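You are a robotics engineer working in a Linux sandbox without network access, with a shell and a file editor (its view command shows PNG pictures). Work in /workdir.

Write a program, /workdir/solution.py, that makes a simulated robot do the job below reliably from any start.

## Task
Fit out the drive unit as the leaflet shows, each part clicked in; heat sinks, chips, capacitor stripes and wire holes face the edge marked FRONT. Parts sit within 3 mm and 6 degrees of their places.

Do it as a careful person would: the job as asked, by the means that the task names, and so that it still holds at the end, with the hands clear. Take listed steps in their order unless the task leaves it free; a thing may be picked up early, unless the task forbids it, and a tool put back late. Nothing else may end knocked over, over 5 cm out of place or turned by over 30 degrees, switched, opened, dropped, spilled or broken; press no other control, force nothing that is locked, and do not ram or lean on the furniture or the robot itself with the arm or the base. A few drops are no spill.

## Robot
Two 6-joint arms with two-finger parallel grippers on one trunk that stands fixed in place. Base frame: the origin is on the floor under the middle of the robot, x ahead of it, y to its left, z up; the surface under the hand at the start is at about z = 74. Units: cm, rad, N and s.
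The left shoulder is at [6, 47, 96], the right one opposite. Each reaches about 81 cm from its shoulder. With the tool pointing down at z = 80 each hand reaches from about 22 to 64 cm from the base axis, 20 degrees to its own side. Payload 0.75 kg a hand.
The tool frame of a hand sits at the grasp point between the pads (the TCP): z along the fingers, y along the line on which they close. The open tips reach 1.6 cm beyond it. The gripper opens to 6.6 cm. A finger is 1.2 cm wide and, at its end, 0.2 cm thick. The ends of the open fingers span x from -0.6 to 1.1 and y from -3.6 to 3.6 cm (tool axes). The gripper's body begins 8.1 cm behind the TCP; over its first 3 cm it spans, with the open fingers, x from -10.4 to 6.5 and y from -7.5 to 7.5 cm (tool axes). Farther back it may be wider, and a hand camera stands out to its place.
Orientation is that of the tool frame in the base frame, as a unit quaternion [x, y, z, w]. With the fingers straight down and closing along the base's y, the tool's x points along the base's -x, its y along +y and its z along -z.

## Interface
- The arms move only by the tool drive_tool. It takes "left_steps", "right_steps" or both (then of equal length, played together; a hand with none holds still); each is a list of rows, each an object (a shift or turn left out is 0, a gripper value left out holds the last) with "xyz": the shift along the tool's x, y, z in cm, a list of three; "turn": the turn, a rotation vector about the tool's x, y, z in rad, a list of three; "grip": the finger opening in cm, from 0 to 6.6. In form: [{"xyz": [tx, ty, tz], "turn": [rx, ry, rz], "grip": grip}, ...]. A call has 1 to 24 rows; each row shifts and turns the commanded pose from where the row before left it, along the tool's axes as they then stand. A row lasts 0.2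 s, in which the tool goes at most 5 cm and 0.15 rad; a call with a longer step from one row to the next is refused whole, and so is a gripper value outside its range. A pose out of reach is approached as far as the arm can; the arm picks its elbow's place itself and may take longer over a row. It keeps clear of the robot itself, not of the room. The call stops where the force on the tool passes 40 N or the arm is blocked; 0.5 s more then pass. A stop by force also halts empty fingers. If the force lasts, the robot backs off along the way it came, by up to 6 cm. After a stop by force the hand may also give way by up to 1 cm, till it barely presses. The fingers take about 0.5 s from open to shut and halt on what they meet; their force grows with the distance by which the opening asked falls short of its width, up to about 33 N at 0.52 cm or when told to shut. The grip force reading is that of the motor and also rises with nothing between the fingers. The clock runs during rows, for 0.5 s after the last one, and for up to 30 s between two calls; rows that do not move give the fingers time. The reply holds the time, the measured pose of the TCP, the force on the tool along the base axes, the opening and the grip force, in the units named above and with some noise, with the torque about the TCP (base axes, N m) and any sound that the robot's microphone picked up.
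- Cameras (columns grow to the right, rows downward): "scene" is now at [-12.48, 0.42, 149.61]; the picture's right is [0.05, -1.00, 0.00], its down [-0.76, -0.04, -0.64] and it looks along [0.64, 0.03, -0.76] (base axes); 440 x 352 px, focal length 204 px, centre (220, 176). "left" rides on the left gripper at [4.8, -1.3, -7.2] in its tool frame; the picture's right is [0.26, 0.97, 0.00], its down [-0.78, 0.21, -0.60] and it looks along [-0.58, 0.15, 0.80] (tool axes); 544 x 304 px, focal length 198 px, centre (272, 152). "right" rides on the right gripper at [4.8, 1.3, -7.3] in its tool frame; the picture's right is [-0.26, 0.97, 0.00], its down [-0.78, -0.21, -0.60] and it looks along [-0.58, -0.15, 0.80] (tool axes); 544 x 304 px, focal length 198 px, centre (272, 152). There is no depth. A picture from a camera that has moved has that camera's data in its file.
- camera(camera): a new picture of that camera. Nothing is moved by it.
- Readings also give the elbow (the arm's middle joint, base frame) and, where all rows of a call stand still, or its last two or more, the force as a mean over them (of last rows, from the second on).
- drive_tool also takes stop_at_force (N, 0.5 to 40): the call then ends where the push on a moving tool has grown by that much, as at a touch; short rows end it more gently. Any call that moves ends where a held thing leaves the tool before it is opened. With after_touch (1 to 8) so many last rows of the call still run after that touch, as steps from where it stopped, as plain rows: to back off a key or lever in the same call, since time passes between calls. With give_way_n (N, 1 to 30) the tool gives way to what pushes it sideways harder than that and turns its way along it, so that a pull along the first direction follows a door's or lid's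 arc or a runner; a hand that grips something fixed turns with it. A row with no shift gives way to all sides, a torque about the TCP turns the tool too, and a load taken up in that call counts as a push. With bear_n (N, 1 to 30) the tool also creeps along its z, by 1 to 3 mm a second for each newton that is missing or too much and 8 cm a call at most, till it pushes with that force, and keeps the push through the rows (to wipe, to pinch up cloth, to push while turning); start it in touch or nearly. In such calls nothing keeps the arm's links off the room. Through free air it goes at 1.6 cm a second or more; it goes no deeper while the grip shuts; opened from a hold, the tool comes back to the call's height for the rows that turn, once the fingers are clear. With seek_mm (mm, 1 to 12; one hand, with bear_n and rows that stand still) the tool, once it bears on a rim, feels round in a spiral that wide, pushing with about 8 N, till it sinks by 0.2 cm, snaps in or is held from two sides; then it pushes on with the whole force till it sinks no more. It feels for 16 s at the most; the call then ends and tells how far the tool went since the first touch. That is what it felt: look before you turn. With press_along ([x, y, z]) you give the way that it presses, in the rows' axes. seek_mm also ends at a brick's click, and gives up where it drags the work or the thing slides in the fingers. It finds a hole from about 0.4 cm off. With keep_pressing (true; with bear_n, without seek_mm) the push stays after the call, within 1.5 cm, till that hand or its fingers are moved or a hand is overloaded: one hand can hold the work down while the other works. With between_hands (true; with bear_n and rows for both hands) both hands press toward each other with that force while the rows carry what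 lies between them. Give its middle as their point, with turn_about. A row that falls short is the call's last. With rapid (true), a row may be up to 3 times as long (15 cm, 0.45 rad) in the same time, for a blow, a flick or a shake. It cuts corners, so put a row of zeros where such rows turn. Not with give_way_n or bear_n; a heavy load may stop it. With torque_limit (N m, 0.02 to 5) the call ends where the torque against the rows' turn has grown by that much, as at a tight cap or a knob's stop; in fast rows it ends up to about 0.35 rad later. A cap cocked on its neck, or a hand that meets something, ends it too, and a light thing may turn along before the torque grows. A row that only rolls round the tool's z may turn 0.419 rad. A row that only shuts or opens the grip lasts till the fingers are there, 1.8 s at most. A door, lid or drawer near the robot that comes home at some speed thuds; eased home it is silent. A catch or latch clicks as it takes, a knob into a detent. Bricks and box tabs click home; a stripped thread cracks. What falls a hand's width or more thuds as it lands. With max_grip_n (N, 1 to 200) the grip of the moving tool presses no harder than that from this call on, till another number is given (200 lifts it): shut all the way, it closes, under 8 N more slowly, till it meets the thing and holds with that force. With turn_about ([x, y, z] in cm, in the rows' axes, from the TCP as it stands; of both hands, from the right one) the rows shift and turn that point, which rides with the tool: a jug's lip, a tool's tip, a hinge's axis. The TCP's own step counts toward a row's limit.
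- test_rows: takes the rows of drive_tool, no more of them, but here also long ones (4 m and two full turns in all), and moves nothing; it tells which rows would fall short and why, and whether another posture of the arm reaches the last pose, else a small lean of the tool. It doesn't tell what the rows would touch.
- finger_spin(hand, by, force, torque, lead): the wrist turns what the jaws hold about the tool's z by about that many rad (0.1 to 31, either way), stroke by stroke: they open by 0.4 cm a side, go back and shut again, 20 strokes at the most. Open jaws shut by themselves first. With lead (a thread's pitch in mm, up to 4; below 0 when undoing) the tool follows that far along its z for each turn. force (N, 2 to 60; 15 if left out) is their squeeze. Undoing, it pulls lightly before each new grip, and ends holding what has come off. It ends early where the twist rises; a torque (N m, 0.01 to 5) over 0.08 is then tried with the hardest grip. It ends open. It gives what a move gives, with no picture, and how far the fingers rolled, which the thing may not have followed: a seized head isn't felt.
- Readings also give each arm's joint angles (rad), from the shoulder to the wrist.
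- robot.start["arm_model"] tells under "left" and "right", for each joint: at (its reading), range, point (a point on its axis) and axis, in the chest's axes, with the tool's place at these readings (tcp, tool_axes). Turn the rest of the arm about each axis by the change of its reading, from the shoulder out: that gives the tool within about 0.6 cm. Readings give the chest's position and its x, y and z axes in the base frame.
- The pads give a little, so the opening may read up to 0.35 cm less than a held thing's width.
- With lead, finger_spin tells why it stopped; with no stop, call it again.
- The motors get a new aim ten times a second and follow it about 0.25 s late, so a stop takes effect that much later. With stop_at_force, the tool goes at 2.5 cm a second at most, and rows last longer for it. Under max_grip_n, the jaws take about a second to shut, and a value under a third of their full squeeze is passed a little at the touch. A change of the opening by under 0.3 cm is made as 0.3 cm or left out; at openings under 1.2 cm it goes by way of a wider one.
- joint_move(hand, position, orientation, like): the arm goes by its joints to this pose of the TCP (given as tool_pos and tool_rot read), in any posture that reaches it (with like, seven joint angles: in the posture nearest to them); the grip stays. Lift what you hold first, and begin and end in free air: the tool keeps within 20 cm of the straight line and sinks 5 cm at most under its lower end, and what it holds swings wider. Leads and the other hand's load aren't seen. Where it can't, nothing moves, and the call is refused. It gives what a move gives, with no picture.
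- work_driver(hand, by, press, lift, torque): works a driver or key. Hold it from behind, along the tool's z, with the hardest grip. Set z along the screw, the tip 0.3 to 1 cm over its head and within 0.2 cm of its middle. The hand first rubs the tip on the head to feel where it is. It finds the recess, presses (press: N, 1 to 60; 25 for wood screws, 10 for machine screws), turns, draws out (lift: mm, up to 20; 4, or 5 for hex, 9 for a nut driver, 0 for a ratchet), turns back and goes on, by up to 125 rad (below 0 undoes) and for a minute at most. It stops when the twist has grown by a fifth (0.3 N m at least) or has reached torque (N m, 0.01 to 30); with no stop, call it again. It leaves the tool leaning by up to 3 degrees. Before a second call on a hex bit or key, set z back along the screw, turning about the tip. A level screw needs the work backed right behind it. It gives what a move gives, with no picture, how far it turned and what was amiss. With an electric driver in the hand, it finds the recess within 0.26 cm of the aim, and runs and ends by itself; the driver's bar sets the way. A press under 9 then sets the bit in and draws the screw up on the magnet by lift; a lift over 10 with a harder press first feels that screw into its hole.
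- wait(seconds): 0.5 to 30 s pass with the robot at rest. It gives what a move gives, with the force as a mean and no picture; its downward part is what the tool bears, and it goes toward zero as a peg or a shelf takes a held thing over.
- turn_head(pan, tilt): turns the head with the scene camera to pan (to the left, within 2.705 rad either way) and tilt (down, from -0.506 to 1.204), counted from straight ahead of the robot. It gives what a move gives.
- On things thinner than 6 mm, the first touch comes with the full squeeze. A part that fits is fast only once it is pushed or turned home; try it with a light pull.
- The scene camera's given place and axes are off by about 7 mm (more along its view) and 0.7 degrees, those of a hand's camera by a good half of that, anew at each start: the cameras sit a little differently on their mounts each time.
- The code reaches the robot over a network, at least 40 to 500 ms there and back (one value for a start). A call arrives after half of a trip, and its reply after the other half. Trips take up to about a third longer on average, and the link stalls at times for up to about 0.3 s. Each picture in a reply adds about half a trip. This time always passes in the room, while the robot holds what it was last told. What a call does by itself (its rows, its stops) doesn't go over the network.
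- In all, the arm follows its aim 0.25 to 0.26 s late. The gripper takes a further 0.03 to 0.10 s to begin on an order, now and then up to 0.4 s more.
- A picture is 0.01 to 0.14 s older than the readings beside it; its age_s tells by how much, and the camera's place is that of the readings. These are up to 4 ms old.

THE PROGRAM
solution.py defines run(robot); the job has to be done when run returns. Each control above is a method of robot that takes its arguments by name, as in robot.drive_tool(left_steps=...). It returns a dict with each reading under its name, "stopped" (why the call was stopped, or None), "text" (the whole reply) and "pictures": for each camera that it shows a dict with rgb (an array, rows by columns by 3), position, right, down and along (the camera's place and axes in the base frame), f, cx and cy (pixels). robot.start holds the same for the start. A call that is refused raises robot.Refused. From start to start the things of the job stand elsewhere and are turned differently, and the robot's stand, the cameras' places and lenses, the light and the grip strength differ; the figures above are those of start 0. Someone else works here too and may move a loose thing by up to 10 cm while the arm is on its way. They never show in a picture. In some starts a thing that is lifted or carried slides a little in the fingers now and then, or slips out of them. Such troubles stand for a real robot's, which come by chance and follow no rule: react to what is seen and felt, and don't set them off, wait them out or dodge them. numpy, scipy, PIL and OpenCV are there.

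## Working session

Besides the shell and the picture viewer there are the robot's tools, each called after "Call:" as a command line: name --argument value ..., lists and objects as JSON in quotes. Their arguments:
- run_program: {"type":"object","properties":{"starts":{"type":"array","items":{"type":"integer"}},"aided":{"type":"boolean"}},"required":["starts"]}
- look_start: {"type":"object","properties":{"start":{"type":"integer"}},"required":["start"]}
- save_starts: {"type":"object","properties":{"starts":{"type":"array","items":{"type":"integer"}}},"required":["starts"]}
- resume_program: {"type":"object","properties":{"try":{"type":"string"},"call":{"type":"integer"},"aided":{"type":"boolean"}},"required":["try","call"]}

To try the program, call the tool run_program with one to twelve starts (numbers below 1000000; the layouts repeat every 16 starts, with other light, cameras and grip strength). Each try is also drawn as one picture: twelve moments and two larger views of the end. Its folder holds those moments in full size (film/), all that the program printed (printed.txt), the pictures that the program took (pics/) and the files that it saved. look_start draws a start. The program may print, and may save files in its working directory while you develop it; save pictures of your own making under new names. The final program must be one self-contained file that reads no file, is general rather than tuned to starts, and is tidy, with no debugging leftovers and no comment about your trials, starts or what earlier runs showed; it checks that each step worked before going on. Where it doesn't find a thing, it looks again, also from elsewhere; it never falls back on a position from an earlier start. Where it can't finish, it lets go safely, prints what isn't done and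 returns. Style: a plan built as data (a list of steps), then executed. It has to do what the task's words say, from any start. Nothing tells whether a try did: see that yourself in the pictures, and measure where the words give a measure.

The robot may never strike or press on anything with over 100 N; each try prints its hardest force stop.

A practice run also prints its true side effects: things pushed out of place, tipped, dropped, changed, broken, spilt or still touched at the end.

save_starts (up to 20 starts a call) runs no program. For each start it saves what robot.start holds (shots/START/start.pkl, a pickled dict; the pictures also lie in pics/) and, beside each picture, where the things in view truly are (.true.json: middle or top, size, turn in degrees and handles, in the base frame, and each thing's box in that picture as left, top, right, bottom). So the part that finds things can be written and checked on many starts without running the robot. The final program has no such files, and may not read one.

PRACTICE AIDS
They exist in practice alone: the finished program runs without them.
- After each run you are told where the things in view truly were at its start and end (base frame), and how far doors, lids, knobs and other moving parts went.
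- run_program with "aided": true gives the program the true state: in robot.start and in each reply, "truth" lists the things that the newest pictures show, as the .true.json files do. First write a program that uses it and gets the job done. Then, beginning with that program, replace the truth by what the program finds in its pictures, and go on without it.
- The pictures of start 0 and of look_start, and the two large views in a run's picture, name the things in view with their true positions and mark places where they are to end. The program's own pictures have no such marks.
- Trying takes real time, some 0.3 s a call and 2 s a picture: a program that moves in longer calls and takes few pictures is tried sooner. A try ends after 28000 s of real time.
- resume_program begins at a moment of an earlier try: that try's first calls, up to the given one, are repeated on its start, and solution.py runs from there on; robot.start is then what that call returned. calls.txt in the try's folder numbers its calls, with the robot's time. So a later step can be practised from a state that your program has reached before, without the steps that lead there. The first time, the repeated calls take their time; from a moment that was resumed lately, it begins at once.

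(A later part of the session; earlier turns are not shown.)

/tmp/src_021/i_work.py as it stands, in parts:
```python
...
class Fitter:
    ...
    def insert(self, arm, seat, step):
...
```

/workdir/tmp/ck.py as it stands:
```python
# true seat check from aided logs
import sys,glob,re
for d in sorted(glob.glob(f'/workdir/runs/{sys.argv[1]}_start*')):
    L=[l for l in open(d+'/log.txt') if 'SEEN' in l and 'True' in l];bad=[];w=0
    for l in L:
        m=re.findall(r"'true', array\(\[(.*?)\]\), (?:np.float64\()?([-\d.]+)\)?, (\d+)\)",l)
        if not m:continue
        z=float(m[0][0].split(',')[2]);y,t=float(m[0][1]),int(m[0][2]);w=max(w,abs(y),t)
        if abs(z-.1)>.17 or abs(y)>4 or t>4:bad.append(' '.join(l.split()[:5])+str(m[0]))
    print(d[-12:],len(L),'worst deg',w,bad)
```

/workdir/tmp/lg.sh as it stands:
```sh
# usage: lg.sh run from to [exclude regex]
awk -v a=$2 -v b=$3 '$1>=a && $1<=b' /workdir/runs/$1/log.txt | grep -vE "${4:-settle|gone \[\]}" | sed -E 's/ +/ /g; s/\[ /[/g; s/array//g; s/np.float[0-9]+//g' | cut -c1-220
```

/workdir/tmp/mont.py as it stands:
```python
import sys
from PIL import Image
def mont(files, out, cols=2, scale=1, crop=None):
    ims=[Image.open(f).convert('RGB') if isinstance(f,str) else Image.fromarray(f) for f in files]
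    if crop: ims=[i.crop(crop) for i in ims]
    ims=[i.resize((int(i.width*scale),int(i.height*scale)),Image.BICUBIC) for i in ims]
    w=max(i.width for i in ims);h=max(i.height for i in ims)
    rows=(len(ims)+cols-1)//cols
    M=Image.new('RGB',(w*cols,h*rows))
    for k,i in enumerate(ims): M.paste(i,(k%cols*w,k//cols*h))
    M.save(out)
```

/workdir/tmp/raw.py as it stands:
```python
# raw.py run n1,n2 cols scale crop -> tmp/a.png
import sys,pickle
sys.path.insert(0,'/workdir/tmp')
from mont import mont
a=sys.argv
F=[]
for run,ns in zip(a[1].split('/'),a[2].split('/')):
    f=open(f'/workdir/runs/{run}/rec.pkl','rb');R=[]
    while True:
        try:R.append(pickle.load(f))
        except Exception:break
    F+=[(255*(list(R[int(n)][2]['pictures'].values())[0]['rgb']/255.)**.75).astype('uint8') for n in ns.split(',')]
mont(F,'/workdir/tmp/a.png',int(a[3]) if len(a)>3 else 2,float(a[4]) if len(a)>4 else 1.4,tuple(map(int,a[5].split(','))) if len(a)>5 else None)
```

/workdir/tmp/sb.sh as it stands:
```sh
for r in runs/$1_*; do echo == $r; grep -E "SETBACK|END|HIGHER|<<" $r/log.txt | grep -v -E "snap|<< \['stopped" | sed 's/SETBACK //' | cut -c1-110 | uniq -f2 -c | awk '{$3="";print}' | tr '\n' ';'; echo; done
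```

Call:
run_program --starts '[48,49,50,51,52,54,56,58,59,60,62,63]' --aided true

```text
start 48: the program ran to its end; ended at 1514 s after 898 calls; force stops 0; side effects: none; picture: runs/021_start48/film.png
truly, at the start (base frame, cm): drive unit middle [45.5, -5.2, 76.0], turned 83.0 degrees; power card middle [47.5, 32.0, 77.0], turned -90.0 degrees; power card middle [47.5, 25.0, 77.0], turned -90.0 degrees; power card middle [47.5, 18.0, 77.0], turned -90.0 degrees; control card middle [42.0, 22.0, 77.0], turned -90.0 degrees; relay middle [60.1, 22.6, 75.8], turned -44.0 degrees; relay middle [46.0, 44.2, 75.8], turned 81.0 degrees; capacitor middle [43.2, -25.4, 76.0], turned 152.0 degrees; capacitor middle [31.8, -43.5, 76.0], turned 93.0 degrees; choke middle [39.8, -44.5, 75.2], turned 73.0 degrees; choke middle [47.1, -43.6, 75.2], turned 61.0 degrees; blue fuse middle [24.3, 34.8, 74.4], turned -80.0 degrees; red fuse middle [38.7, 35.4, 75.7], turned 0.0 degrees; yellow fuse middle [60.5, 38.0, 74.4], turned -38.0 degrees; three-way terminal block middle [30.9, -14.5, 75.3], turned -171.0 degrees; five-way terminal block middle [61.1, -36.0, 75.3], turned 155.0 degrees
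truly, at the end (base frame, cm): drive unit middle [45.5, -5.2, 76.0], turned 84.0 degrees; power card middle [38.7, -7.8, 79.3], turned 84.0 degrees; power card middle [38.0, -14.4, 79.2], turned 84.0 degrees; power card middle [39.5, -1.3, 79.3], turned 84.0 degrees; control card middle [39.9, 5.6, 79.3], turned 83.0 degrees; relay middle [43.4, -6.4, 78.4], turned 83.0 degrees; relay middle [42.9, -11.1, 78.5], turned -96.0 degrees; relay middle [42.3, -15.9, 78.4], turned 84.0 degrees; capacitor middle [43.9, -0.5, 78.7], turned 83.0 degrees; capacitor middle [44.5, 5.3, 78.7], turned 82.0 degrees; choke middle [49.3, 4.7, 77.9], turned -95.0 degrees; choke middle [48.6, -1.0, 77.9], turned -7.0 degrees; blue fuse middle [47.0, -16.4, 78.3], turned 84.0 degrees; red fuse middle [47.5, -11.6, 78.3], turned 84.0 degrees; yellow fuse middle [48.1, -6.9, 78.3], turned 84.0 degrees; three-way terminal block middle [51.7, -16.8, 78.0], turned 83.0 degrees
All parts are clicked in.

start 49: the program ran to its end; ended at 967 s after 724 calls; force stops 0; side effects: none; picture: runs/021_start49/film.png
truly, at the start (base frame, cm): drive unit middle [43.0, -2.7, 76.0], turned 3.0 degrees; power card middle [47.5, 32.0, 77.0], turned -90.0 degrees; power card middle [47.5, 25.0, 77.0], turned -90.0 degrees; power card middle [47.5, 18.0, 77.0], turned -90.0 degrees; control card middle [42.0, 22.0, 77.0], turned -90.0 degrees; relay middle [57.1, 20.9, 75.8], turned 76.0 degrees; relay middle [24.1, -2.4, 75.8], turned -76.0 degrees; relay middle [60.4, 16.2, 75.8], turned -83.0 degrees; capacitor middle [54.9, -20.5, 76.0], turned -159.0 degrees; capacitor middle [54.9, -30.5, 76.0], turned 100.0 degrees; choke middle [27.9, -17.0, 75.2], turned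 44.0 degrees; choke middle [27.6, -33.1, 75.2], turned 169.0 degrees; blue fuse middle [53.2, 15.5, 74.4], turned 99.0 degrees; red fuse middle [24.0, 42.8, 74.4], turned -87.0 degrees; yellow fuse middle [40.5, 12.5, 74.5], turned 2.0 degrees; three-way terminal block middle [32.7, -32.1, 75.3], turned -137.0 degrees
truly, at the end (base frame, cm): drive unit middle [42.9, -2.7, 76.0], turned 3.0 degrees; power card middle [32.6, 3.3, 79.2], turned 3.0 degrees; power card middle [45.8, 3.9, 79.2], turned 3.0 degrees; power card middle [39.2, 3.6, 79.2], turned 3.0 degrees; relay middle [31.9, -1.3, 78.4], turned 3.0 degrees; relay middle [36.6, -1.0, 78.4], turned -178.0 degrees; relay middle [41.4, -0.8, 78.5], turned -176.0 degrees; capacitor middle [53.1, 0.0, 78.7], turned 1.0 degrees; capacitor middle [47.3, -0.3, 78.7], turned 2.0 degrees; choke middle [53.4, -4.8, 77.9], turned 94.0 degrees; choke middle [47.6, -5.1, 77.9], turned 3.0 degrees; blue fuse middle [32.1, -6.0, 78.3], turned 3.0 degrees; red fuse middle [36.9, -5.7, 78.3], turned 3.0 degrees; yellow fuse middle [41.7, -5.5, 78.3], turned 3.0 degrees; three-way terminal block middle [32.5, -10.6, 78.0], turned 3.0 degrees; five-way terminal block middle [39.3, -10.3, 78.0], turned 2.0 degrees
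All parts are clicked in.

start 50: the program ran to its end; ended at 1057 s after 786 calls; force stops 0; side effects: none; picture: runs/021_start50/film.png
truly, at the start (base frame, cm): drive unit middle [49.0, -5.0, 76.0], turned -90.0 degrees; power card middle [57.5, 32.0, 77.0], turned -90.0 degrees; power card middle [57.5, 25.0, 77.0], turned -90.0 degrees; power card middle [57.5, 18.0, 77.0], turned -90.0 degrees; control card middle [52.0, 22.0, 77.0], turned -90.0 degrees; relay middle [71.4, 17.4, 75.8], turned 91.0 degrees; relay middle [76.5, 28.6, 75.8], turned -70.0 degrees; relay middle [35.8, 14.5, 74.9], turned -175.0 degrees; capacitor middle [59.3, -22.5, 76.0], turned -161.0 degrees; capacitor middle [49.0, -23.9, 76.0], turned -56.0 degrees; choke middle [48.0, -38.2, 75.2], turned -149.0 degrees; choke middle [58.4, -36.5, 75.2], turned -146.0 degrees; blue fuse middle [31.8, 30.7, 74.4], turned 59.0 degrees; red fuse middle [29.7, 3.4, 74.4], turned 102.0 degrees; yellow fuse middle [48.3, 43.0, 74.4], turned -34.0 degrees; three-way terminal block middle [64.0, -19.4, 75.3], turned -162.0 degrees
truly, at the end (base frame, cm): drive unit middle [49.0, -5.0, 76.0], turned -90.0 degrees; power card middle [55.5, -1.6, 79.3], turned -89.0 degrees; power card middle [55.5, -8.2, 79.3], turned -91.0 degrees; power card middle [55.5, 5.0, 79.2], turned -89.0 degrees; control card middle [55.9, -15.1, 79.3], turned -91.0 degrees; relay middle [51.0, 1.2, 78.5], turned 89.0 degrees; relay middle [51.0, -3.6, 78.4], turned -91.0 degrees; relay middle [51.0, 6.0, 78.4], turned -88.0 degrees; capacitor middle [51.2, -15.3, 78.7], turned -91.0 degrees; capacitor middle [51.2, -9.5, 78.7], turned -86.0 degrees; choke middle [46.4, -15.3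, 77.9], turned -179.0 degrees; choke middle [46.4, -9.5, 77.9], turned 90.0 degrees; blue fuse middle [46.3, 6.0, 78.3], turned 89.0 degrees; red fuse middle [46.3, 1.2, 78.3], turned 91.0 degrees; yellow fuse middle [46.3, -3.6, 78.3], turned 89.0 degrees; five-way terminal block middle [41.6, -1.0, 78.0], turned -90.0 degrees
All parts are clicked in.

start 51: the program ran to its end; ended at 1597 s after 1032 calls; force stops 9, the hardest at 52 N; side effects: none; picture: runs/021_start51/film.png
truly, at the start (base frame, cm): drive unit middle [48.0, 2.0, 76.0], turned -4.0 degrees; power card middle [57.5, 32.0, 77.0], turned -90.0 degrees; power card middle [57.5, 25.0, 77.0], turned -90.0 degrees; power card middle [57.5, 18.0, 77.0], turned -90.0 degrees; control card middle [52.0, 22.0, 77.0], turned -90.0 degrees; relay middle [67.4, 38.8, 75.8], turned -154.0 degrees; relay middle [55.6, 38.8, 74.9], turned 141.0 degrees; relay middle [48.8, -12.2, 75.8], turned 28.0 degrees; capacitor middle [48.5, -21.7, 76.0], turned -79.0 degrees; capacitor middle [64.8, -28.2, 76.0], turned -121.0 degrees; choke middle [38.2, -33.0, 75.2], turned -49.0 degrees; choke middle [48.5, -35.3, 75.2], turned 28.0 degrees; blue fuse middle [32.0, 21.7, 74.4], turned 124.0 degrees; red fuse middle [62.4, 20.5, 74.4], turned -142.0 degrees; yellow fuse middle [74.9, 31.4, 74.4], turned -31.0 degrees; three-way terminal block middle [54.0, -18.1, 75.3], turned 42.0 degrees
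truly, at the end (base frame, cm): drive unit middle [47.9, 1.9, 76.0], turned -4.0 degrees; power card middle [38.4, 9.0, 79.2], turned -4.0 degrees; power card middle [44.9, 8.7, 79.3], turned -4.0 degrees; power card middle [51.5, 8.2, 79.3], turned -4.0 degrees; relay middle [41.9, 4.3, 78.4], turned 177.0 degrees; relay middle [46.7, 4.0, 78.4], turned -5.0 degrees; relay middle [37.1, 4.6, 78.5], turned 177.0 degrees; capacitor middle [52.6, 3.8, 78.7], turned -2.0 degrees; capacitor middle [58.3, 3.4, 78.7], turned -4.0 degrees; choke middle [52.2, -1.0, 77.9], turned -94.0 degrees; choke middle [58.0, -1.4, 77.9], turned 176.0 degrees; blue fuse middle [36.8, -0.1, 78.3], turned -4.0 degrees; red fuse middle [41.6, -0.4, 78.3], turned 174.0 degrees; yellow fuse middle [46.3, -0.7, 78.3], turned -5.0 degrees; five-way terminal block middle [43.4, -5.3, 78.0], turned -5.0 degrees
All parts are clicked in.

start 52: the program ran to its end; ended at 1208 s after 849 calls; force stops 0; side effects: none; picture: runs/021_start52/film.png
truly, at the start (base frame, cm): drive unit middle [47.6, -7.6, 76.0], turned -87.0 degrees; power card middle [57.5, 32.0, 77.0], turned -90.0 degrees; power card middle [57.5, 25.0, 77.0], turned -90.0 degrees; power card middle [57.5, 18.0, 77.0], turned -90.0 degrees; control card middle [52.0, 22.0, 77.0], turned -90.0 degrees; relay middle [33.4, 18.2, 75.8], turned 2.0 degrees; relay middle [45.9, 44.1, 75.8], turned 42.0 degrees; relay middle [65.0, 22.3, 75.8], turned -167.0 degrees; capacitor middle [51.8, -30.8, 76.0], turned 36.0 degrees; capacitor middle [57.2, -27.1, 76.0], turned -85.0 degrees; choke middle [62.2, -12.8, 75.2], turned -85.0 degrees; choke middle [61.9, -44.2, 75.2], turned 144.0 degrees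; blue fuse middle [32.2, -1.6, 74.4], turned 109.0 degrees; red fuse middle [54.7, 11.7, 74.7], turned 65.0 degrees; yellow fuse middle [62.0, 35.0, 74.4], turned 92.0 degrees; three-way terminal block middle [71.6, -27.9, 75.3], turned -156.0 degrees
truly, at the end (base frame, cm): drive unit middle [47.6, -7.6, 76.0], turned -87.0 degrees; power card middle [54.0, -3.8, 79.3], turned -87.0 degrees; power card middle [54.2, -10.6, 79.3], turned -88.0 degrees; power card middle [53.6, 2.7, 79.3], turned -87.0 degrees; control card middle [54.9, -17.4, 79.3], turned -88.0 degrees; relay middle [49.3, -1.3, 78.4], turned -88.0 degrees; relay middle [49.5, -6.1, 78.4], turned 94.0 degrees; capacitor middle [50.3, -17.8, 78.7], turned -87.0 degrees; capacitor middle [50.0, -12.0, 78.7], turned -86.0 degrees; choke middle [45.5, -18.0, 77.9], turned -178.0 degrees; choke middle [45.2, -12.2, 77.9], turned 3.0 degrees; red fuse middle [44.5, -1.6, 78.3], turned -87.0 degrees; yellow fuse middle [30.4, -11.2, 74.4], turned 0.0 degrees; three-way terminal block middle [39.7, 2.8, 78.0], turned -87.0 degrees; five-way terminal block middle [40.0, -4.0, 78.0], turned -87.0 degrees; two-way terminal block middle [40.3, -10.5, 78.0], turned -87.0 degrees
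Not clicked in: yellow fuse

start 54: the program ran to its end; ended at 1302 s after 901 calls; force stops 0; side effects: none; picture: runs/021_start54/film.png
truly, at the start (base frame, cm): drive unit middle [50.8, -2.8, 76.0], turned -165.0 degrees; power card middle [57.5, 32.0, 77.0], turned -90.0 degrees; power card middle [57.5, 25.0, 77.0], turned -90.0 degrees; power card middle [57.5, 18.0, 77.0], turned -90.0 degrees; control card middle [52.0, 22.0, 77.0], turned -90.0 degrees; relay middle [36.3, 33.9, 75.8], turned -149.0 degrees; relay middle [62.0, 33.9, 75.8], turned -131.0 degrees; relay middle [51.3, 38.9, 74.9], turned -107.0 degrees; capacitor middle [56.2, -30.4, 76.0], turned -76.0 degrees; capacitor middle [48.0, -38.3, 76.0], turned -96.0 degrees; choke middle [38.1, -21.2, 75.2], turned 52.0 degrees; choke middle [71.7, -31.2, 75.2], turned -82.0 degrees; blue fuse middle [29.0, 19.6, 74.4], turned -156.0 degrees; red fuse middle [71.4, 25.2, 74.4], turned 84.0 degrees; yellow fuse middle [66.3, 16.1, 74.4], turned -75.0 degrees; three-way terminal block middle [40.0, -27.6, 75.3], turned -131.0 degrees
truly, at the end (base frame, cm): drive unit middle [50.8, -2.9, 76.0], turned -165.0 degrees; power card middle [62.0, -6.6, 79.3], turned -164.0 degrees; power card middle [55.6, -8.3, 79.3], turned -165.0 degrees; power card middle [49.3, -10.0, 79.3], turned -164.0 degrees; control card middle [42.8, -12.1, 79.3], turned -165.0 degrees; relay middle [57.3, -3.2, 78.5], turned -165.0 degrees; relay middle [61.9, -2.0, 78.5], turned 15.0 degrees; relay middle [52.6, -4.4, 78.4], turned 15.0 degrees; capacitor middle [47.0, -6.1, 78.7], turned -164.0 degrees; capacitor middle [41.4, -7.6, 78.7], turned -166.0 degrees; choke middle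 [45.8, -1.5, 77.9], turned -165.0 degrees; choke middle [40.2, -3.0, 77.9], turned 15.0 degrees; three-way terminal block middle [59.3, 7.1, 78.0], turned -165.0 degrees; five-way terminal block middle [52.7, 5.3, 78.0], turned -165.0 degrees; two-way terminal block middle [46.5, 3.7, 78.0], turned -165.0 degrees; four-way terminal block middle [40.2, 2.0, 78.0], turned -165.0 degrees
All parts are clicked in.

start 56: the program ran to its end; ended at 1191 s after 847 calls; force stops 0; side effects: none; picture: runs/021_start56/film.png
truly, at the start (base frame, cm): drive unit middle [48.4, -9.9, 76.0], turned 2.0 degrees; power card middle [52.5, 32.0, 77.0], turned -90.0 degrees; power card middle [52.5, 25.0, 77.0], turned -90.0 degrees; power card middle [52.5, 18.0, 77.0], turned -90.0 degrees; control card middle [47.0, 22.0, 77.0], turned -90.0 degrees; relay middle [60.1, 9.2, 75.8], turned 55.0 degrees; relay middle [67.5, 31.7, 75.8], turned -20.0 degrees; relay middle [60.0, 14.9, 75.8], turned -163.0 degrees; capacitor middle [52.1, -29.0, 76.0], turned -139.0 degrees; capacitor middle [44.4, -32.5, 76.0], turned -93.0 degrees; choke middle [40.2, -24.3, 75.2], turned 55.0 degrees; choke middle [67.5, -33.8, 75.2], turned 156.0 degrees; blue fuse middle [42.2, 6.2, 74.4], turned -161.0 degrees; red fuse middle [26.4, 16.0, 74.4], turned -142.0 degrees; yellow fuse middle [50.7, 6.0, 74.4], turned -71.0 degrees; three-way terminal block middle [26.1, -9.2, 75.3], turned 123.0 degrees
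truly, at the end (base frame, cm): drive unit middle [48.4, -10.0, 76.0], turned 2.0 degrees; power card middle [38.2, -3.8, 79.3], turned 2.0 degrees; power card middle [44.8, -3.6, 79.2], turned 1.0 degrees; relay middle [42.1, -8.2, 78.5], turned 2.0 degrees; relay middle [46.9, -8.0, 78.4], turned -178.0 degrees; relay middle [37.3, -8.3, 78.5], turned -178.0 degrees; capacitor middle [52.8, -7.6, 78.7], turned 2.0 degrees; capacitor middle [58.6, -7.4, 78.7], turned 2.0 degrees; choke middle [52.9, -12.4, 77.9], turned 2.0 degrees; red fuse middle [42.3, -12.9, 78.3], turned 3.0 degrees; yellow fuse middle [47.0, -12.7, 78.4], turned 2.0 degrees; three-way terminal block middle [37.8, -17.7, 78.0], turned 2.0 degrees; five-way terminal block middle [44.6, -17.5, 78.0], turned 2.0 degrees; two-way terminal block middle [51.1, -17.3, 78.0], turned 2.0 degrees; four-way terminal block middle [57.6, -17.1, 78.0], turned 2.0 degrees
All parts are clicked in.

start 58: the program ran to its end; ended at 1356 s after 814 calls; force stops 0; side effects: none; picture: runs/021_start58/film.png
truly, at the start (base frame, cm): drive unit middle [43.3, -4.8, 76.0], turned -108.0 degrees; power card middle [57.5, 32.0, 77.0], turned -90.0 degrees; power card middle [57.5, 25.0, 77.0], turned -90.0 degrees; power card middle [57.5, 18.0, 77.0], turned -90.0 degrees; control card middle [52.0, 22.0, 77.0], turned -90.0 degrees; relay middle [34.5, 42.4, 75.8], turned 84.0 degrees; relay middle [64.5, 23.6, 75.8], turned 78.0 degrees; relay middle [61.0, 8.8, 75.8], turned -180.0 degrees; capacitor middle [67.3, -22.7, 76.0], turned 110.0 degrees; capacitor middle [45.4, -36.4, 76.0], turned 76.0 degrees; choke middle [59.8, -26.7, 75.2], turned 56.0 degrees; choke middle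 [67.7, -31.1, 75.2], turned 43.0 degrees; blue fuse middle [30.1, 32.3, 74.4], turned -130.0 degrees; red fuse middle [32.3, 15.5, 74.4], turned -52.0 degrees; yellow fuse middle [65.4, 31.8, 74.4], turned 157.0 degrees; three-way terminal block middle [67.3, -15.2, 75.3], turned -180.0 degrees
truly, at the end (base frame, cm): drive unit middle [43.3, -4.8, 76.0], turned -108.0 degrees; power card middle [52.5, 2.8, 79.3], turned -108.0 degrees; power card middle [48.5, -9.8, 79.3], turned -108.0 degrees; power card middle [50.5, -3.5, 79.2], turned -108.0 degrees; control card middle [46.8, -16.5, 79.3], turned -108.0 degrees; relay middle [48.5, 5.1, 78.4], turned -108.0 degrees; relay middle [47.1, 0.5, 78.5], turned 72.0 degrees; relay middle [45.6, -4.1, 78.4], turned 74.0 degrees; capacitor middle [42.3, -15.3, 78.7], turned -109.0 degrees; capacitor middle [44.1, -9.7, 78.7], turned -108.0 degrees; choke middle [39.5, -8.3, 77.9], turned -18.0 degrees; choke middle [37.7, -13.8, 77.9], turned -16.0 degrees; blue fuse middle [44.0, 6.5, 78.3], turned -108.0 degrees; red fuse middle [42.6, 1.9, 78.3], turned 71.0 degrees; yellow fuse middle [41.2, -2.7, 78.3], turned 72.0 degrees; three-way terminal block middle [39.5, 7.7, 78.0], turned -108.0 degrees
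All parts are clicked in.

start 59: the program ran to its end; ended at 1129 s after 767 calls; force stops 0; side effects: none; picture: runs/021_start59/film.png
truly, at the start (base frame, cm): drive unit middle [46.2, -0.5, 76.0], turned 37.0 degrees; power card middle [52.5, 37.0, 77.0], turned -90.0 degrees; power card middle [52.5, 30.0, 77.0], turned -90.0 degrees; power card middle [52.5, 23.0, 77.0], turned -90.0 degrees; control card middle [47.0, 27.0, 77.0], turned -90.0 degrees; relay middle [58.3, 19.7, 75.8], turned -65.0 degrees; relay middle [62.9, 35.9, 75.8], turned 117.0 degrees; relay middle [25.6, 29.5, 75.8], turned 29.0 degrees; capacitor middle [42.4, -23.3, 76.0], turned 176.0 degrees; capacitor middle [49.8, -29.2, 76.0], turned -156.0 degrees; choke middle [53.8, -22.0, 75.2], turned -72.0 degrees; choke middle [36.2, -20.9, 75.2], turned 47.0 degrees; blue fuse middle [36.1, 50.9, 74.4], turned 146.0 degrees; red fuse middle [56.8, 28.6, 74.4], turned 90.0 degrees; three-way terminal block middle [31.2, -32.0, 75.3], turned -121.0 degrees; five-way terminal block middle [33.4, -41.6, 75.3], turned -144.0 degrees
truly, at the end (base frame, cm): drive unit middle [46.2, -0.5, 76.0], turned 37.0 degrees; power card middle [39.6, 2.7, 79.2], turned 36.0 degrees; power card middle [34.3, -1.3, 79.3], turned 37.0 degrees; power card middle [44.9, 6.6, 79.2], turned 37.0 degrees; control card middle [50.2, 11.0, 79.3], turned 36.0 degrees; relay middle [40.0, -2.6, 78.4], turned -143.0 degrees; relay middle [36.2, -5.5, 78.4], turned 37.0 degrees; relay middle [43.9, 0.3, 78.5], turned 38.0 degrees; capacitor middle [53.1, 7.4, 78.7], turned 36.0 degrees; capacitor middle [48.5, 4.0, 78.7], turned 36.0 degrees; choke middle [51.4, 0.1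, 77.9], turned 37.0 degrees; choke middle [56.0, 3.6, 77.9], turned -53.0 degrees; blue fuse middle [39.0, -9.3, 78.3], turned -143.0 degrees; red fuse middle [42.8, -6.4, 78.3], turned -143.0 degrees; yellow fuse middle [46.7, -3.5, 78.3], turned -143.0 degrees; three-way terminal block middle [42.0, -12.9, 78.0], turned 36.0 degrees
All parts are clicked in.

start 60: the program ran to its end; ended at 1142 s after 787 calls; force stops 0; side effects: none; picture: runs/021_start60/film.png
truly, at the start (base frame, cm): drive unit middle [44.0, -5.0, 76.0], turned -90.0 degrees; power card middle [52.5, 32.0, 77.0], turned -90.0 degrees; power card middle [52.5, 25.0, 77.0], turned -90.0 degrees; power card middle [52.5, 18.0, 77.0], turned -90.0 degrees; control card middle [47.0, 22.0, 77.0], turned -90.0 degrees; relay middle [46.8, 39.0, 75.4], turned -159.0 degrees; relay middle [30.9, 26.2, 75.8], turned 123.0 degrees; relay middle [57.8, -1.2, 75.8], turned 21.0 degrees; capacitor middle [34.8, -25.4, 76.0], turned 11.0 degrees; capacitor middle [43.6, -35.6, 76.0], turned -5.0 degrees; choke middle [63.3, -28.1, 75.2], turned 24.0 degrees; red fuse middle [60.1, 33.0, 74.4], turned 24.0 degrees; yellow fuse middle [29.8, 8.4, 74.4], turned 159.0 degrees; three-way terminal block middle [62.7, -36.4, 75.3], turned 101.0 degrees; five-way terminal block middle [42.0, -25.2, 75.3], turned 3.0 degrees; two-way terminal block middle [59.6, -14.0, 75.3], turned -161.0 degrees
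truly, at the end (base frame, cm): drive unit middle [44.0, -5.0, 76.0], turned -90.0 degrees; power card middle [50.5, 5.0, 79.2], turned -90.0 degrees; power card middle [50.5, -1.6, 79.3], turned -89.0 degrees; power card middle [50.5, -8.2, 79.2], turned -89.0 degrees; control card middle [50.9, -15.1, 79.3], turned -91.0 degrees; relay middle [46.1, 1.2, 78.5], turned 89.0 degrees; relay middle [46.0, 6.0, 78.4], turned -90.0 degrees; relay middle [46.0, -3.6, 78.4], turned 89.0 degrees; capacitor middle [46.2, -15.3, 78.7], turned -89.0 degrees; capacitor middle [46.2, -9.5, 78.7], turned -90.0 degrees; choke middle [41.4, -15.3, 77.9], turned -89.0 degrees; choke middle [41.4, -9.5, 77.9], turned -90.0 degrees; blue fuse middle [41.4, 6.0, 78.3], turned 90.0 degrees; red fuse middle [41.3, 1.2, 78.3], turned -90.0 degrees; yellow fuse middle [41.3, -3.6, 78.3], turned 89.0 degrees; five-way terminal block middle [36.6, -1.0, 78.0], turned -91.0 degrees
All parts are clicked in.

start 62: the program ran to its end; ended at 1272 s after 784 calls; force stops 0; side effects: none; picture: runs/021_start62/film.png
truly, at the start (base frame, cm): drive unit middle [49.7, -3.5, 76.0], turned -85.0 degrees; power card middle [57.5, 32.0, 77.0], turned -90.0 degrees; power card middle [57.5, 25.0, 77.0], turned -90.0 degrees; power card middle [57.5, 18.0, 77.0], turned -90.0 degrees; control card middle [52.0, 22.0, 77.0], turned -90.0 degrees; relay middle [34.2, 40.0, 75.8], turned 95.0 degrees; relay middle [68.1, 25.2, 75.8], turned -105.0 degrees; relay middle [36.3, 21.6, 75.8], turned -141.0 degrees; capacitor middle [46.0, -23.9, 76.0], turned 159.0 degrees; capacitor middle [58.8, -28.9, 76.0], turned -45.0 degrees; choke middle [65.3, -16.0, 75.2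], turned 138.0 degrees; choke middle [42.0, -36.3, 75.2], turned -21.0 degrees; blue fuse middle [42.9, 42.6, 74.4], turned -117.0 degrees; red fuse middle [66.0, 31.8, 74.4], turned -6.0 degrees; yellow fuse middle [49.1, 34.7, 75.7], turned 4.0 degrees; three-way terminal block middle [53.9, -39.2, 75.3], turned 24.0 degrees
truly, at the end (base frame, cm): drive unit middle [49.7, -3.5, 76.0], turned -85.0 degrees; power card middle [55.8, 0.5, 79.3], turned -84.0 degrees; power card middle [55.2, 7.0, 79.2], turned -84.0 degrees; power card middle [56.5, -6.1, 79.3], turned -85.0 degrees; control card middle [57.4, -13.0, 79.3], turned -85.0 degrees; relay middle [51.6, -1.9, 78.5], turned 96.0 degrees; relay middle [51.1, 2.8, 78.5], turned -86.0 degrees; capacitor middle [52.3, -7.8, 78.7], turned -85.0 degrees; capacitor middle [52.8, -13.6, 78.7], turned -85.0 degrees; choke middle [48.0, -14.0, 77.9], turned 96.0 degrees; choke middle [47.5, -8.2, 77.9], turned -174.0 degrees; blue fuse middle [46.0, 7.2, 78.3], turned 94.0 degrees; red fuse middle [46.4, 2.4, 78.3], turned 94.0 degrees; five-way terminal block middle [41.9, -0.2, 78.0], turned -85.0 degrees; four-way terminal block middle [43.1, -13.2, 78.0], turned -85.0 degrees
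All parts are clicked in.

start 63: the program ran to its end; ended at 1239 s after 822 calls; force stops 0; side effects: none; picture: runs/021_start63/film.png
truly, at the start (base frame, cm): drive unit middle [39.0, -5.0, 76.0], turned -90.0 degrees; power card middle [47.5, 32.0, 77.0], turned -90.0 degrees; power card middle [47.5, 25.0, 77.0], turned -90.0 degrees; power card middle [47.5, 18.0, 77.0], turned -90.0 degrees; control card middle [42.0, 22.0, 77.0], turned -90.0 degrees; relay middle [53.9, 11.1, 75.8], turned -36.0 degrees; relay middle [45.4, 45.5, 75.8], turned -34.0 degrees; relay middle [27.5, 12.3, 75.8], turned -136.0 degrees; capacitor middle [53.8, -21.7, 76.0], turned 103.0 degrees; capacitor middle [29.7, -34.7, 76.0], turned -83.0 degrees; choke middle [41.2, -49.5, 75.2], turned -139.0 degrees; choke middle [55.9, -30.9, 75.2], turned -18.0 degrees; blue fuse middle [55.0, 6.0, 74.4], turned 94.0 degrees; red fuse middle [47.2, 38.2, 74.7], turned 71.0 degrees; yellow fuse middle [25.7, 0.6, 74.4], turned -142.0 degrees; five-way terminal block middle [56.1, -13.8, 75.3], turned -62.0 degrees
truly, at the end (base frame, cm): drive unit middle [38.8, -4.9, 76.0], turned -90.0 degrees; power card middle [45.4, 5.0, 79.3], turned -90.0 degrees; power card middle [44.7, -7.4, 79.8], turned -93.0 degrees; power card middle [45.3, -1.5, 79.3], turned -90.0 degrees; control card middle [45.6, -15.1, 79.2], turned -90.0 degrees; relay middle [40.8, -3.5, 78.4], turned -89.0 degrees; relay middle [40.9, 6.1, 78.4], turned 89.0 degrees; relay middle [40.9, 1.3, 78.4], turned 90.0 degrees; capacitor middle [40.9, -15.2, 78.7], turned -91.0 degrees; capacitor middle [41.0, -9.4, 78.7], turned -91.0 degrees; choke middle [36.2, -9.4, 77.9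], turned 90.0 degrees; choke middle [36.1, -15.2, 77.9], turned 0.0 degrees; blue fuse middle [36.2, 6.1, 78.3], turned 89.0 degrees; red fuse middle [36.2, 1.3, 78.3], turned 90.0 degrees; yellow fuse middle [36.1, -3.5, 78.3], turned 90.0 degrees; three-way terminal block middle [31.5, 6.0, 78.0], turned -90.0 degrees
All parts are clicked in.
```

```bash
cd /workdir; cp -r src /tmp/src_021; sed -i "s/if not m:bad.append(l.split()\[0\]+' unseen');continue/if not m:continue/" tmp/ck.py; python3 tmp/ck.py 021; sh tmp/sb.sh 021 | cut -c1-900
```

```text
/021_start48 18 worst deg 3 []
/021_start49 18 worst deg 2 []
/021_start50 18 worst deg 4.0 []
/021_start51 18 worst deg 3 []
/021_start52 17 worst deg 2 []
/021_start54 18 worst deg 3 []
/021_start56 18 worst deg 3 []
/021_start58 18 worst deg 3.0 []
/021_start59 18 worst deg 3 []
/021_start60 18 worst deg 2.0 []
/021_start62 18 worst deg 3 []
/021_start63 18 worst deg 4 []
== runs/021_start48
1 99  the power card may have slid;1 898  END [] cpu 70.86;
== runs/021_start49
1 724  END [] cpu 52.33;
== runs/021_start50
1 491  the fingers missed the blue fuse;1 494  the blue fuse is not where it was;1 786  END [] cpu 64.99;
== runs/021_start51
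1 452  the capacitor did not click in;1 644  the fingers missed the red fuse;1 646  stopped in row 3 (left hand): the force on the tool passed its limit at 46 N (the readings are from af;2 666  the fingers missed the red fuse;1 683  stopped in row 15 (left hand): the force on the tool passed its limit at 46 N (the readings are from;2 702  the fingers missed the red fuse;1 721  stopped in row 3 (left hand): the force on the tool passed its limit at 52 N (the readings are from a;1 850  the yellow fuse did not click in;1 1032  END [] cpu 156.86;
== runs/021_start52
1 470  the choke did not click in;11 585  the drive unit is not where it was;1 849  END ['yellow fuse'] cpu 105.69;
== runs/021_start54
1 569  the blue fuse may have slid;1 901  END [] cpu 76.37;
== runs/021_start56
1 204  HIGHER 0.0 1.94;1 601  the red fuse may have slid;1 847  END [] cpu 69.91;
== runs/021_start58
1 203  the control card may have slid;1 227  HIGHER 0.0 -2.01;1 243  the control card did not click in;1 692  the 3-way terminal block may have slid;1 814  END [] cpu 78.8;
== runs/021_start59
1 54  the power card may have slid;1 767  END [] cpu 57.89;
== runs/021_start60
1 170  HIGHER 0.0 1.67;1 787  END [] cpu 67.03;
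== runs/021_start62
1 171  the control card is not where it was;1 757  the 4-way terminal block may have slid;1 784  END [] cpu 72.44;
== runs/021_start63
1 241  << ['heard: pop'];1 242  the control card did not click in;1 268  HIGHER 0.0 -3.2;1 669  the 3-way terminal block is not where it was;1 822  END [] cpu 70.11;
```

```bash
cd /workdir && sh tmp/lg.sh 021_start63 218 290 'gone \[\]|look at|None$|tray|settle' | cut -c1-150 | awk '!/press/ || ($1>=232 && $1<=240)'; ls runs/021_start63/dbg | awk -F_ '$1>=215 && $1<=300' | tr '\n' ' '
```

```text
219 341 over [0.08 -0.06 1.88 -0.13 0.12 0.32]
232 355 press [-0.07 0.02 0.01] load 3.28 5.4 0.3
233 356 press [-0.03 -0.03 -0.16] load 3.7 3.7 0.3
234 358 press [0.03 -0.08 -0.29] load 4.7 4.7 0.3
235 359 press [0.04 -0.07 -0.3 ] load 7.72 8.5 0.3
236 360 press [0.04 -0.19 -0.77] load 7.2 7.2 0.45
237 361 press [0.06 -0.26 -0.98] load 9.68 11.5 0.45
238 362 press [0.07 -0.39 -1.22] load 11.88 14.0 0.45
240 363 SEEN control card False [0.34 0.03 -1.25 -0.98 -1.51 -1.15] lean 37.39 [('true', ([-1.2, -0.2, 0.9]), -4.0, 49)]
241 365 << ['heard: pop']
242 367 SETBACK the control card did not click in
246 372 hold firm 0.63 781 loose 0.75 1418 [-0.62 0.08 0.81 -0.02 -0.47 0.41]
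246 372 hold firm 0.75 1418 loose 0.8 2428 [-2.05 0.07 1.94 -0.63 39.57 -1.37]
246 372 INSPECTED [-2.82 0.04 3.11 -2.41 42.87 -1.65]
246 372 move 0 1.39 0
248 379 hold firm 0.72 1769 loose 0.75 1955 [-0.33 0.03 0.21 0.03 3.82 -0.41]
248 379 board 0.84 33.72 [-0.02 -0.33 0.08 0.09 -0.06 -0.33]
250 382 hold firm 0.75 1774 loose 0.74 1743 [-0.44 0.01 0.13 -0.01 2.78 -0.27]
250 382 board 0.82 10.11 [-0.05 -0.11 0.1 0.12 0.15 -0.33]
251 384 over [-0.12 -0.02 1.56 -0.3 -0.15 -0.34]
268 402 SEEN control card False [0.25 0.09 0.76 0.24 -0.76 0.28] lean 4.86 [('true', ([0.4, -0.4, 0.4]), -1.0, 8)]
268 402 HIGHER 0.0 -3.2
281 417 << ['heard: snap']
283 418 SEEN control card True [-0.23 0.04 0.27 1.16 -0.81 0.68] lean 4.9 [('true', ([0.1, -0.5, 0. ]), 0.0, 1)]
285 422 STEP Step(part='relay', x=-11.0, y=2.2) cpu 28.28
285 422 plan 0 0.16 pick 0.08 skew 0.0 left close[1. 0. 0.] along[0. 0. -1.] tip[0. 0. 2.]
288 428 wanted ('relay', 0.88, 4.3, ([-0.03, 0.2 , 0.16, 0.03, 0.04, -0.6 ]), 1)
288 428 cost 0.08 0.08 sunk -0.16
0216_hold.jpg 0246_hold.jpg 0248_hold.jpg 0250_hold.jpg 0288_read.jpg 0294_hold.jpg 0297_hold.jpg 0299_hold.jpg 
```

```bash
cd /workdir && sh tmp/lg.sh 021_start63 205 232 'gone \[\]|look at|None$|tray|settle' | cut -c1-120; python3 tmp/raw.py 021_start63 216,240,250,283 2 1.3
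```

```text
207 319 hold firm 0.8 1725 loose 0.79 1613 [0.6 0.04 0.41 -0.23 -4.37 0.63]
207 319 move 0 1.28 0
210 330 hold firm 0.76 1792 loose 0.75 1744 [0.55 0.02 0.02 0.2 -8.63 1.25]
210 330 board 0.79 7.53 [0. 0.17 0.11 0.43 0.09 -0.21]
211 332 touch 7.3 0.45
216 338 hold firm 0.74 2166 loose 0.77 2248 [-0.12 -0.02 -0.25 0.22 0.11 -0.01]
216 338 board 0.78 6.33 [0.04 0.19 0.04 0.33 -0.09 -0.23]
219 341 over [0.08 -0.06 1.88 -0.13 0.12 0.32]
220 342 press [-0.49 0.3 1.51] load 0.0 3.0 0.22
221 344 press [-0.51 0.33 1.33] load 0.34 2.9 0.22
222 345 press [-0.29 0.32 1.23] load 0.0 2.5 0.04
223 346 press [-0.18 0.36 1.18] load 0.0 2.4 0.04
224 347 press [-0.14 0.34 1.17] load 0.29 2.1 0.04
225 348 press [-0.09 0.28 1.16] load 0.62 0.8 0.04
226 349 press [0.05 -0.02 1.07] load 0.0 -0.4 0.04
227 350 press [-0. -0.01 0.94] load 0.3 0.3 0.22
228 351 press [-0.01 -0.04 0.81] load 0.0 -0.5 0.22
229 352 press [-0.02 -0.07 0.62] load 0.1 0.1 0.22
230 353 press [-0.17 0.01 0.3 ] load 0.0 0.7 0.22
231 354 press [-0.15 -0.05 0.05] load 0.51 1.9 0.3
232 355 press [-0.07 0.02 0.01] load 3.28 5.4 0.3
```

View /workdir/tmp/a.png

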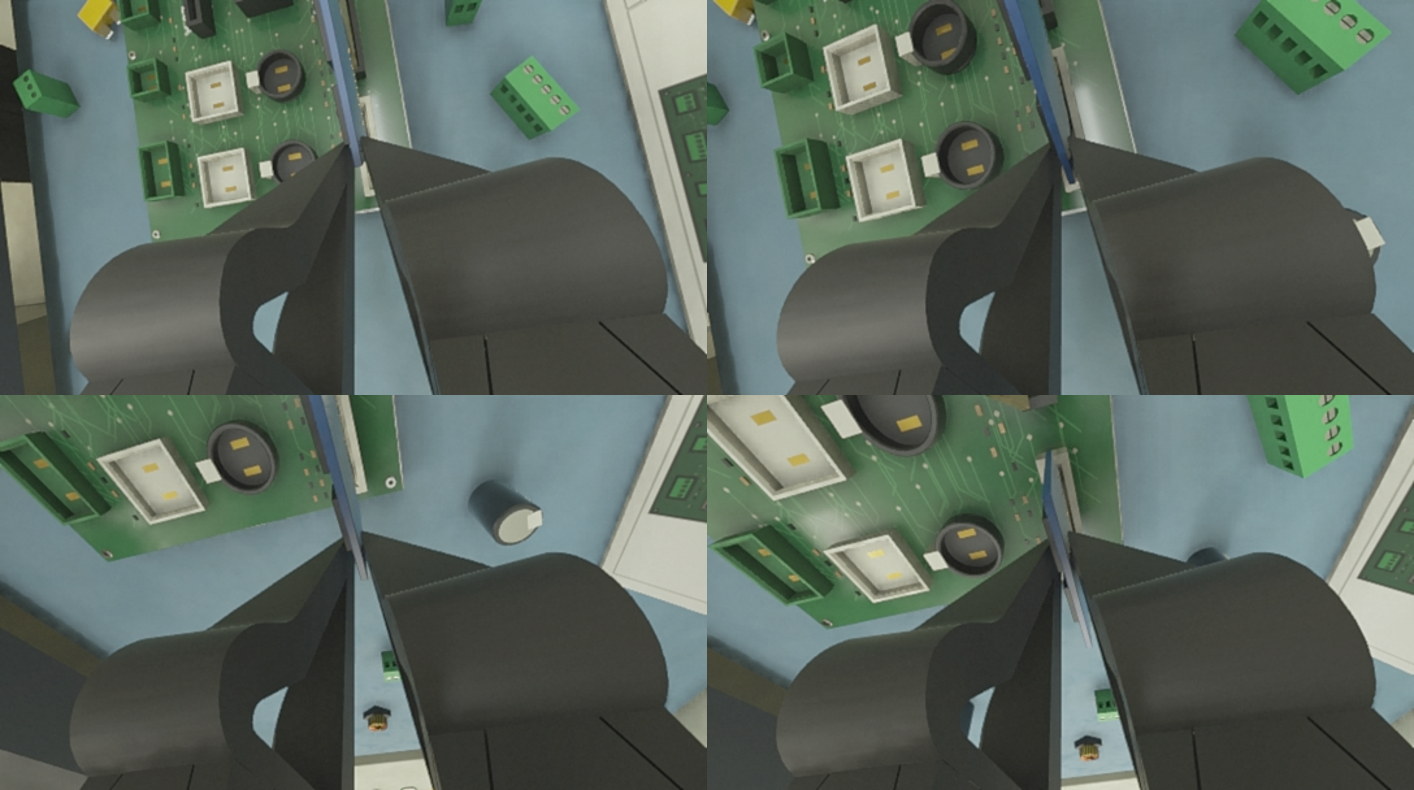

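```bash
cd /workdir && sh tmp/lg.sh 021_start51 618 684 'gone \[\]|look at|None$|tray|board' | cut -c1-130 | head -48;  ls runs/021_start51/dbg | awk -F_ '$1>=618 && $1<=730' | tr '\n' ' '; grep -h "SEEN.*True" runs/019*/log.txt runs/021*/log.txt | sed -E 's/.*SEEN (.*) True \[ */\1|/' | awk -F'|' '{split($2,a," "); if (a[3]<-0.3) printf "%s %s; ", $1,a[3]}'
```

```text
618 913 press [0.05 -0.06 0.37] load 3.5 4.3 0.3
619 914 press [0.05 -0.06 0.36] load 6.03 8.0 0.3
620 916 press [0.05 -0.07 0.27] load 8.9 8.9 0.45
621 917 press [0.05 -0.06 0.23] load 12.46 14.2 0.45
622 918 << ['heard: snap']
622 918 press [0.02 -0.1 -0.09] load 10.2 10.2 0.45
624 919 SEEN blue fuse True [0.01 -0.09 -0.08 -0.27 0.25 -0.16] lean 1.36 [('true', ([0.07, -0.27, 0.05]), 0.0, 3)]
626 922 STEP Step(part='red fuse', x=-6.2, y=-2.5) cpu 47.17
626 922 plan 1 8.62 pick 1.73 skew 0.0 left close[-1. 0. 0.] along[0. -0.99 -0.13] tip[0. 0. 2.3]
629 934 wanted ('red fuse', 0.92, 4.2, ([0.02, -0. , -0. , -0.04, 0.16, -0.17]), 1)
629 934 cost 1.73 4.61 sunk 0.0
629 934 plan 2 10.57 pick 4.59 skew 0.0 left close[-1. 0. 0.] along[0. -0.99 -0.13] tip[0. -0.2 2.2]
631 938 wanted ('red fuse', 0.92, 4.2, ([0. , -0.02, -0.03, -0.09, -0.02, -0.11]), 1)
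631 938 cost 4.59 4.89 sunk 0.02
632 941 settle [0.38 -0.1 -0.08] [-0.23 -0.57 -0.07]
633 942 settle [0.12 -0.02 0.23] [-0.02 0.1 -0.19]
633 942 settle [0.22 -0.14 -1.67] [-0.02 0.1 -0.19]
634 944 settle [-0.41 0.09 -0.47] [0.47 0.76 0.09]
635 945 touch 7.2 -0.12
636 946 settle [-0.45 0.04 -0.35] [0.75 1. 0.37]
637 948 settle [-0.16 -0.01 -0.03] [0.28 0.34 0.29]
638 948 settle [-0.03 0.03 0.01] [0.06 0.19 0.05]
639 949 press [0.02 -0.02 0.63] load 1.4 1.4 0.22
640 950 press [0.03 -0.03 0.61] load 2.86 4.1 0.22
641 952 press [0.13 0. 0.5 ] load 3.74 7.3 0.22
643 954 shut 0.0 2.84 [0.07 -0.23 0.14 0.32 -0.24 0. ]
644 955 SETBACK the fingers missed the red fuse
645 957 << ['stopped in row 6 (left hand): the force on the tool passed its limit at 40 N (the readings are from after the stop); 
645 957 plan 2 11.29 pick 4.89 skew 0.0 left close[-1. 0. 0.] along[0. -0.99 -0.13] tip[0. -0.2 2.2]
646 963 << ['stopped in row 3 (left hand): the force on the tool passed its limit at 46 N (the readings are from after the stop); 
646 963 SETBACK stopped in row 3 (left hand): the force on the tool passed its limit at 46 N (the readings are from after the stop
647 965 plan 2 11.58 pick 4.89 skew 0.0 left close[-1. 0. 0.] along[0. -0.99 -0.13] tip[0. -0.2 2.2]
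649 971 wanted ('red fuse', 0.91, 4.1, ([0.47, -0.04, -0.09, -0.02, -1.53, 0.04]), 1)
649 971 cost 4.89 inf sunk 0.04
649 971 plan 2 12.95 pick 5.46 skew 0.0 left close[-1. 0. 0.] along[0. -0.99 -0.13] tip[0. 0. 2.3]
651 977 wanted ('red fuse', 0.9, 4.2, ([-0.01, -0.05, -0.07, 0.11, -0.42, -0.06]), 1)
651 977 cost 5.46 5.52 sunk 0.06
652 979 settle [0.1 -0.02 -0.57] [-0.1 0.16 0.11]
652 979 settle [0.19 -0.14 -2.46] [-0.1 0.16 0.11]
653 981 settle [-0.11 0. -0.35] [-0.23 -0.03 -0.38]
654 982 touch 11.7 0.33
655 983 settle [-0.2 -0.01 -0.14] [-0.03 0.12 -0.5 ]
656 984 settle [-0.04 -0.09 -0.12] [-0.16 -0.33 -0.76]
657 986 press [-0.01 -0.02 1.35] load 0.0 -1.5 0.22
658 986 press [0.01 -0.02 1.33] load 0.0 -0.9 0.22
659 988 press [0.07 -0.06 1.33] load 0.0 -1.7 0.22
660 989 press [0.03 0.02 1.17] load 0.0 -0.7 0.22
661 990 press [0.03 0.03 1.14] load 1.42 4.1 0.22
0629_read.jpg 0631_read.jpg 0649_read.jpg 0651_read.jpg 0669_read.jpg 0686_read.jpg 0689_read.jpg 0691_read.jpg 0706_read.jpg 0709_read.jpg 0711_read.jpg 0724_read.jpg power card -0.63; 
```

```bash
cd /workdir && sh tmp/lg.sh 021_start52 570 606 'gone \[\]|look at|None$|tray|settle|press' | cut -c1-130 | head -24;  ls runs/021_start52/dbg | awk -F_ '$1>=570 && $1<=620' | tr '\n' ' '
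```

```text
570 784 hold firm 0.84 1746 loose 0.87 1959 [-0.02 -0.06 -0.03 4.15 0.05 -0.48]
572 789 offered 0.72 [-0.05 0.1 0.05 -1.08 -0.65 -0.24]
574 791 offered 0.68 [-0.04 0.05 0.01 -0.05 -0.28 0. ]
576 793 shut 0.8 0.84 [-0. 0. 0.04 0.01 -0.02 0.12]
580 799 hold firm 0.77 586 loose 0.76 584 [0. -0. 0.02 0.03 0.08 -0. ]
580 799 move 0 0.31 0
582 803 hold firm 0.71 536 loose 0.71 565 [0. -0. 0.14 0.7 1.82 -0.08]
582 803 board 0.44 3.61 [0.03 -0.03 0.09 0.27 -0.18 0.03]
582 803 board 0.44 1.8 [0.02 -0.02 0.08 0.24 -0.16 0.06]
585 810 SETBACK the drive unit is not where it was
585 810 move 0 0.35 0
587 814 hold firm 0.7 506 loose 0.65 487 [0. -0.01 0.08 0.31 0.98 -0.05]
587 814 board 0.46 3.63 [-0.37 -0.39 0.11 0.33 -0.11 0.88]
590 818 hold firm 0.7 594 loose 0.68 596 [-0. -0. 0.04 0.21 0.69 0.05]
590 818 board 0.46 0.72 [-0.02 0.05 0.02 0.2 0.01 0.01]
591 820 over [0.04 0.12 2.19 0.42 -0.07 0.36]
602 831 << ['heard: snap']
604 832 SEEN red fuse True [0.08 -0.04 0.09 0.28 0.04 -0.06] lean 8.63 [('true', ([0.05, -0.28, 0.05]), 0.0, 2)]
606 835 STEP Step(part='yellow fuse', x=-1.4, y=-2.5) cpu 56.66
606 835 plan 1 4.98 pick 0.52 skew 0.0 left close[1. 0. 0.] along[0. -0.97 0.26] tip[0. -0.2 2.3]
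0570_hold.jpg 0572_offer.jpg 0574_offer.jpg 0580_hold.jpg 0582_hold.jpg 0587_hold.jpg 0590_hold.jpg 0609_read.jpg 
```

```bash
cd /workdir && python3 - <<'E'
import sys;sys.path.insert(0,'tmp')
from mont import mont
mont(['runs/021_start51/dbg/0631_read.jpg','runs/021_start51/dbg/0724_read.jpg','runs/021_start52/dbg/0587_hold.jpg','runs/021_start52/dbg/0582_hold.jpg'],'tmp/a.png',2,.75)
E
grep -h " board " runs/021_start52/log.txt | awk '{printf "%s ",$4}'; echo; for r in runs/021_*; do grep -h " board " $r/log.txt | awk '$5<60{print $4}' | sort -n | head -3 | tr '\n' ' '; echo -n '| '; done;  grep -h " board " runs/0{16,18,19,21}_*/log.txt | awk '$4<0.44 || $5>60{printf "%s/%d ",$4,$5}'
```

```text
0.84 0.74 0.76 0.79 0.7 0.74 0.78 0.7 0.65 0.75 0.8 0.77 0.84 0.79 0.74 0.68 0.73 0.73 0.5 0.68 0.71 0.62 0.68 0.6 0.62 0.59 0.62 0.62 0.69 0.67 0.75 0.74 0.55 0.61 0.54 0.72 0.6 0.61 0.81 0.76 0.72 0.44 0.44 0.46 0.46 0.43 0.42 0.43 0.43 0.42 0.42 0.42 0.42 0.42 0.42 0.43 0.43 0.41 0.41 0.41 0.41 0.43 0.43 0.4 0.4 0.72 0.67 0.52 0.59 0.65 0.6 0.7 0.68 
0.35 0.38 0.55 | 0.51 0.56 0.56 | 0.5 0.51 0.62 | 0.25 0.37 0.42 | 0.4 0.4 0.41 | 0.39 0.51 0.53 | 0.45 0.53 0.55 | 0.57 0.58 0.6 | 0.53 0.56 0.59 | 0.59 0.59 0.62 | 0.48 0.57 0.6 | 0.56 0.58 0.58 | 0.28/1 0.33/1 0.23/3 0.38/8 0.63/65 0.57/65 0.66/113 0.66/115 0.68/110 0.68/109 0.39/2 0.33/4 0.42/1 0.37/1 0.36/3 0.4/1 0.39/0 0.35/5 0.42/2 0.42/0 0.34/4 0.43/1 0.37/0 0.34/2 0.42/1 0.41/0 0.35/5 0.39/4 0.37/1 0.35/2 0.42/1 0.4/0 0.34/4 0.38/4 0.4/0 0.35/3 0.42/4 0.38/0 0.38/1 0.4/3 0.58/62 0.79/63 0.27/0 0.3/3 0.36/8 0.4/20 0.83/76 0.75/89 0.73/91 0.75/80 0.76/81 0.72/73 0.75/67 0.4/8 0.35/11 0.38/4 0.37/16 0.42/12 0.25/5 0.43/7 0.42/5 0.43/5 0.43/5 0.42/5 0.42/5 0.42/5 0.42/5 0.42/5 0.42/5 0.43/6 0.43/6 0.41/7 0.41/7 0.41/6 0.41/6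 0.43/6 0.43/6 0.4/4 0.4/4 0.39/13 
```

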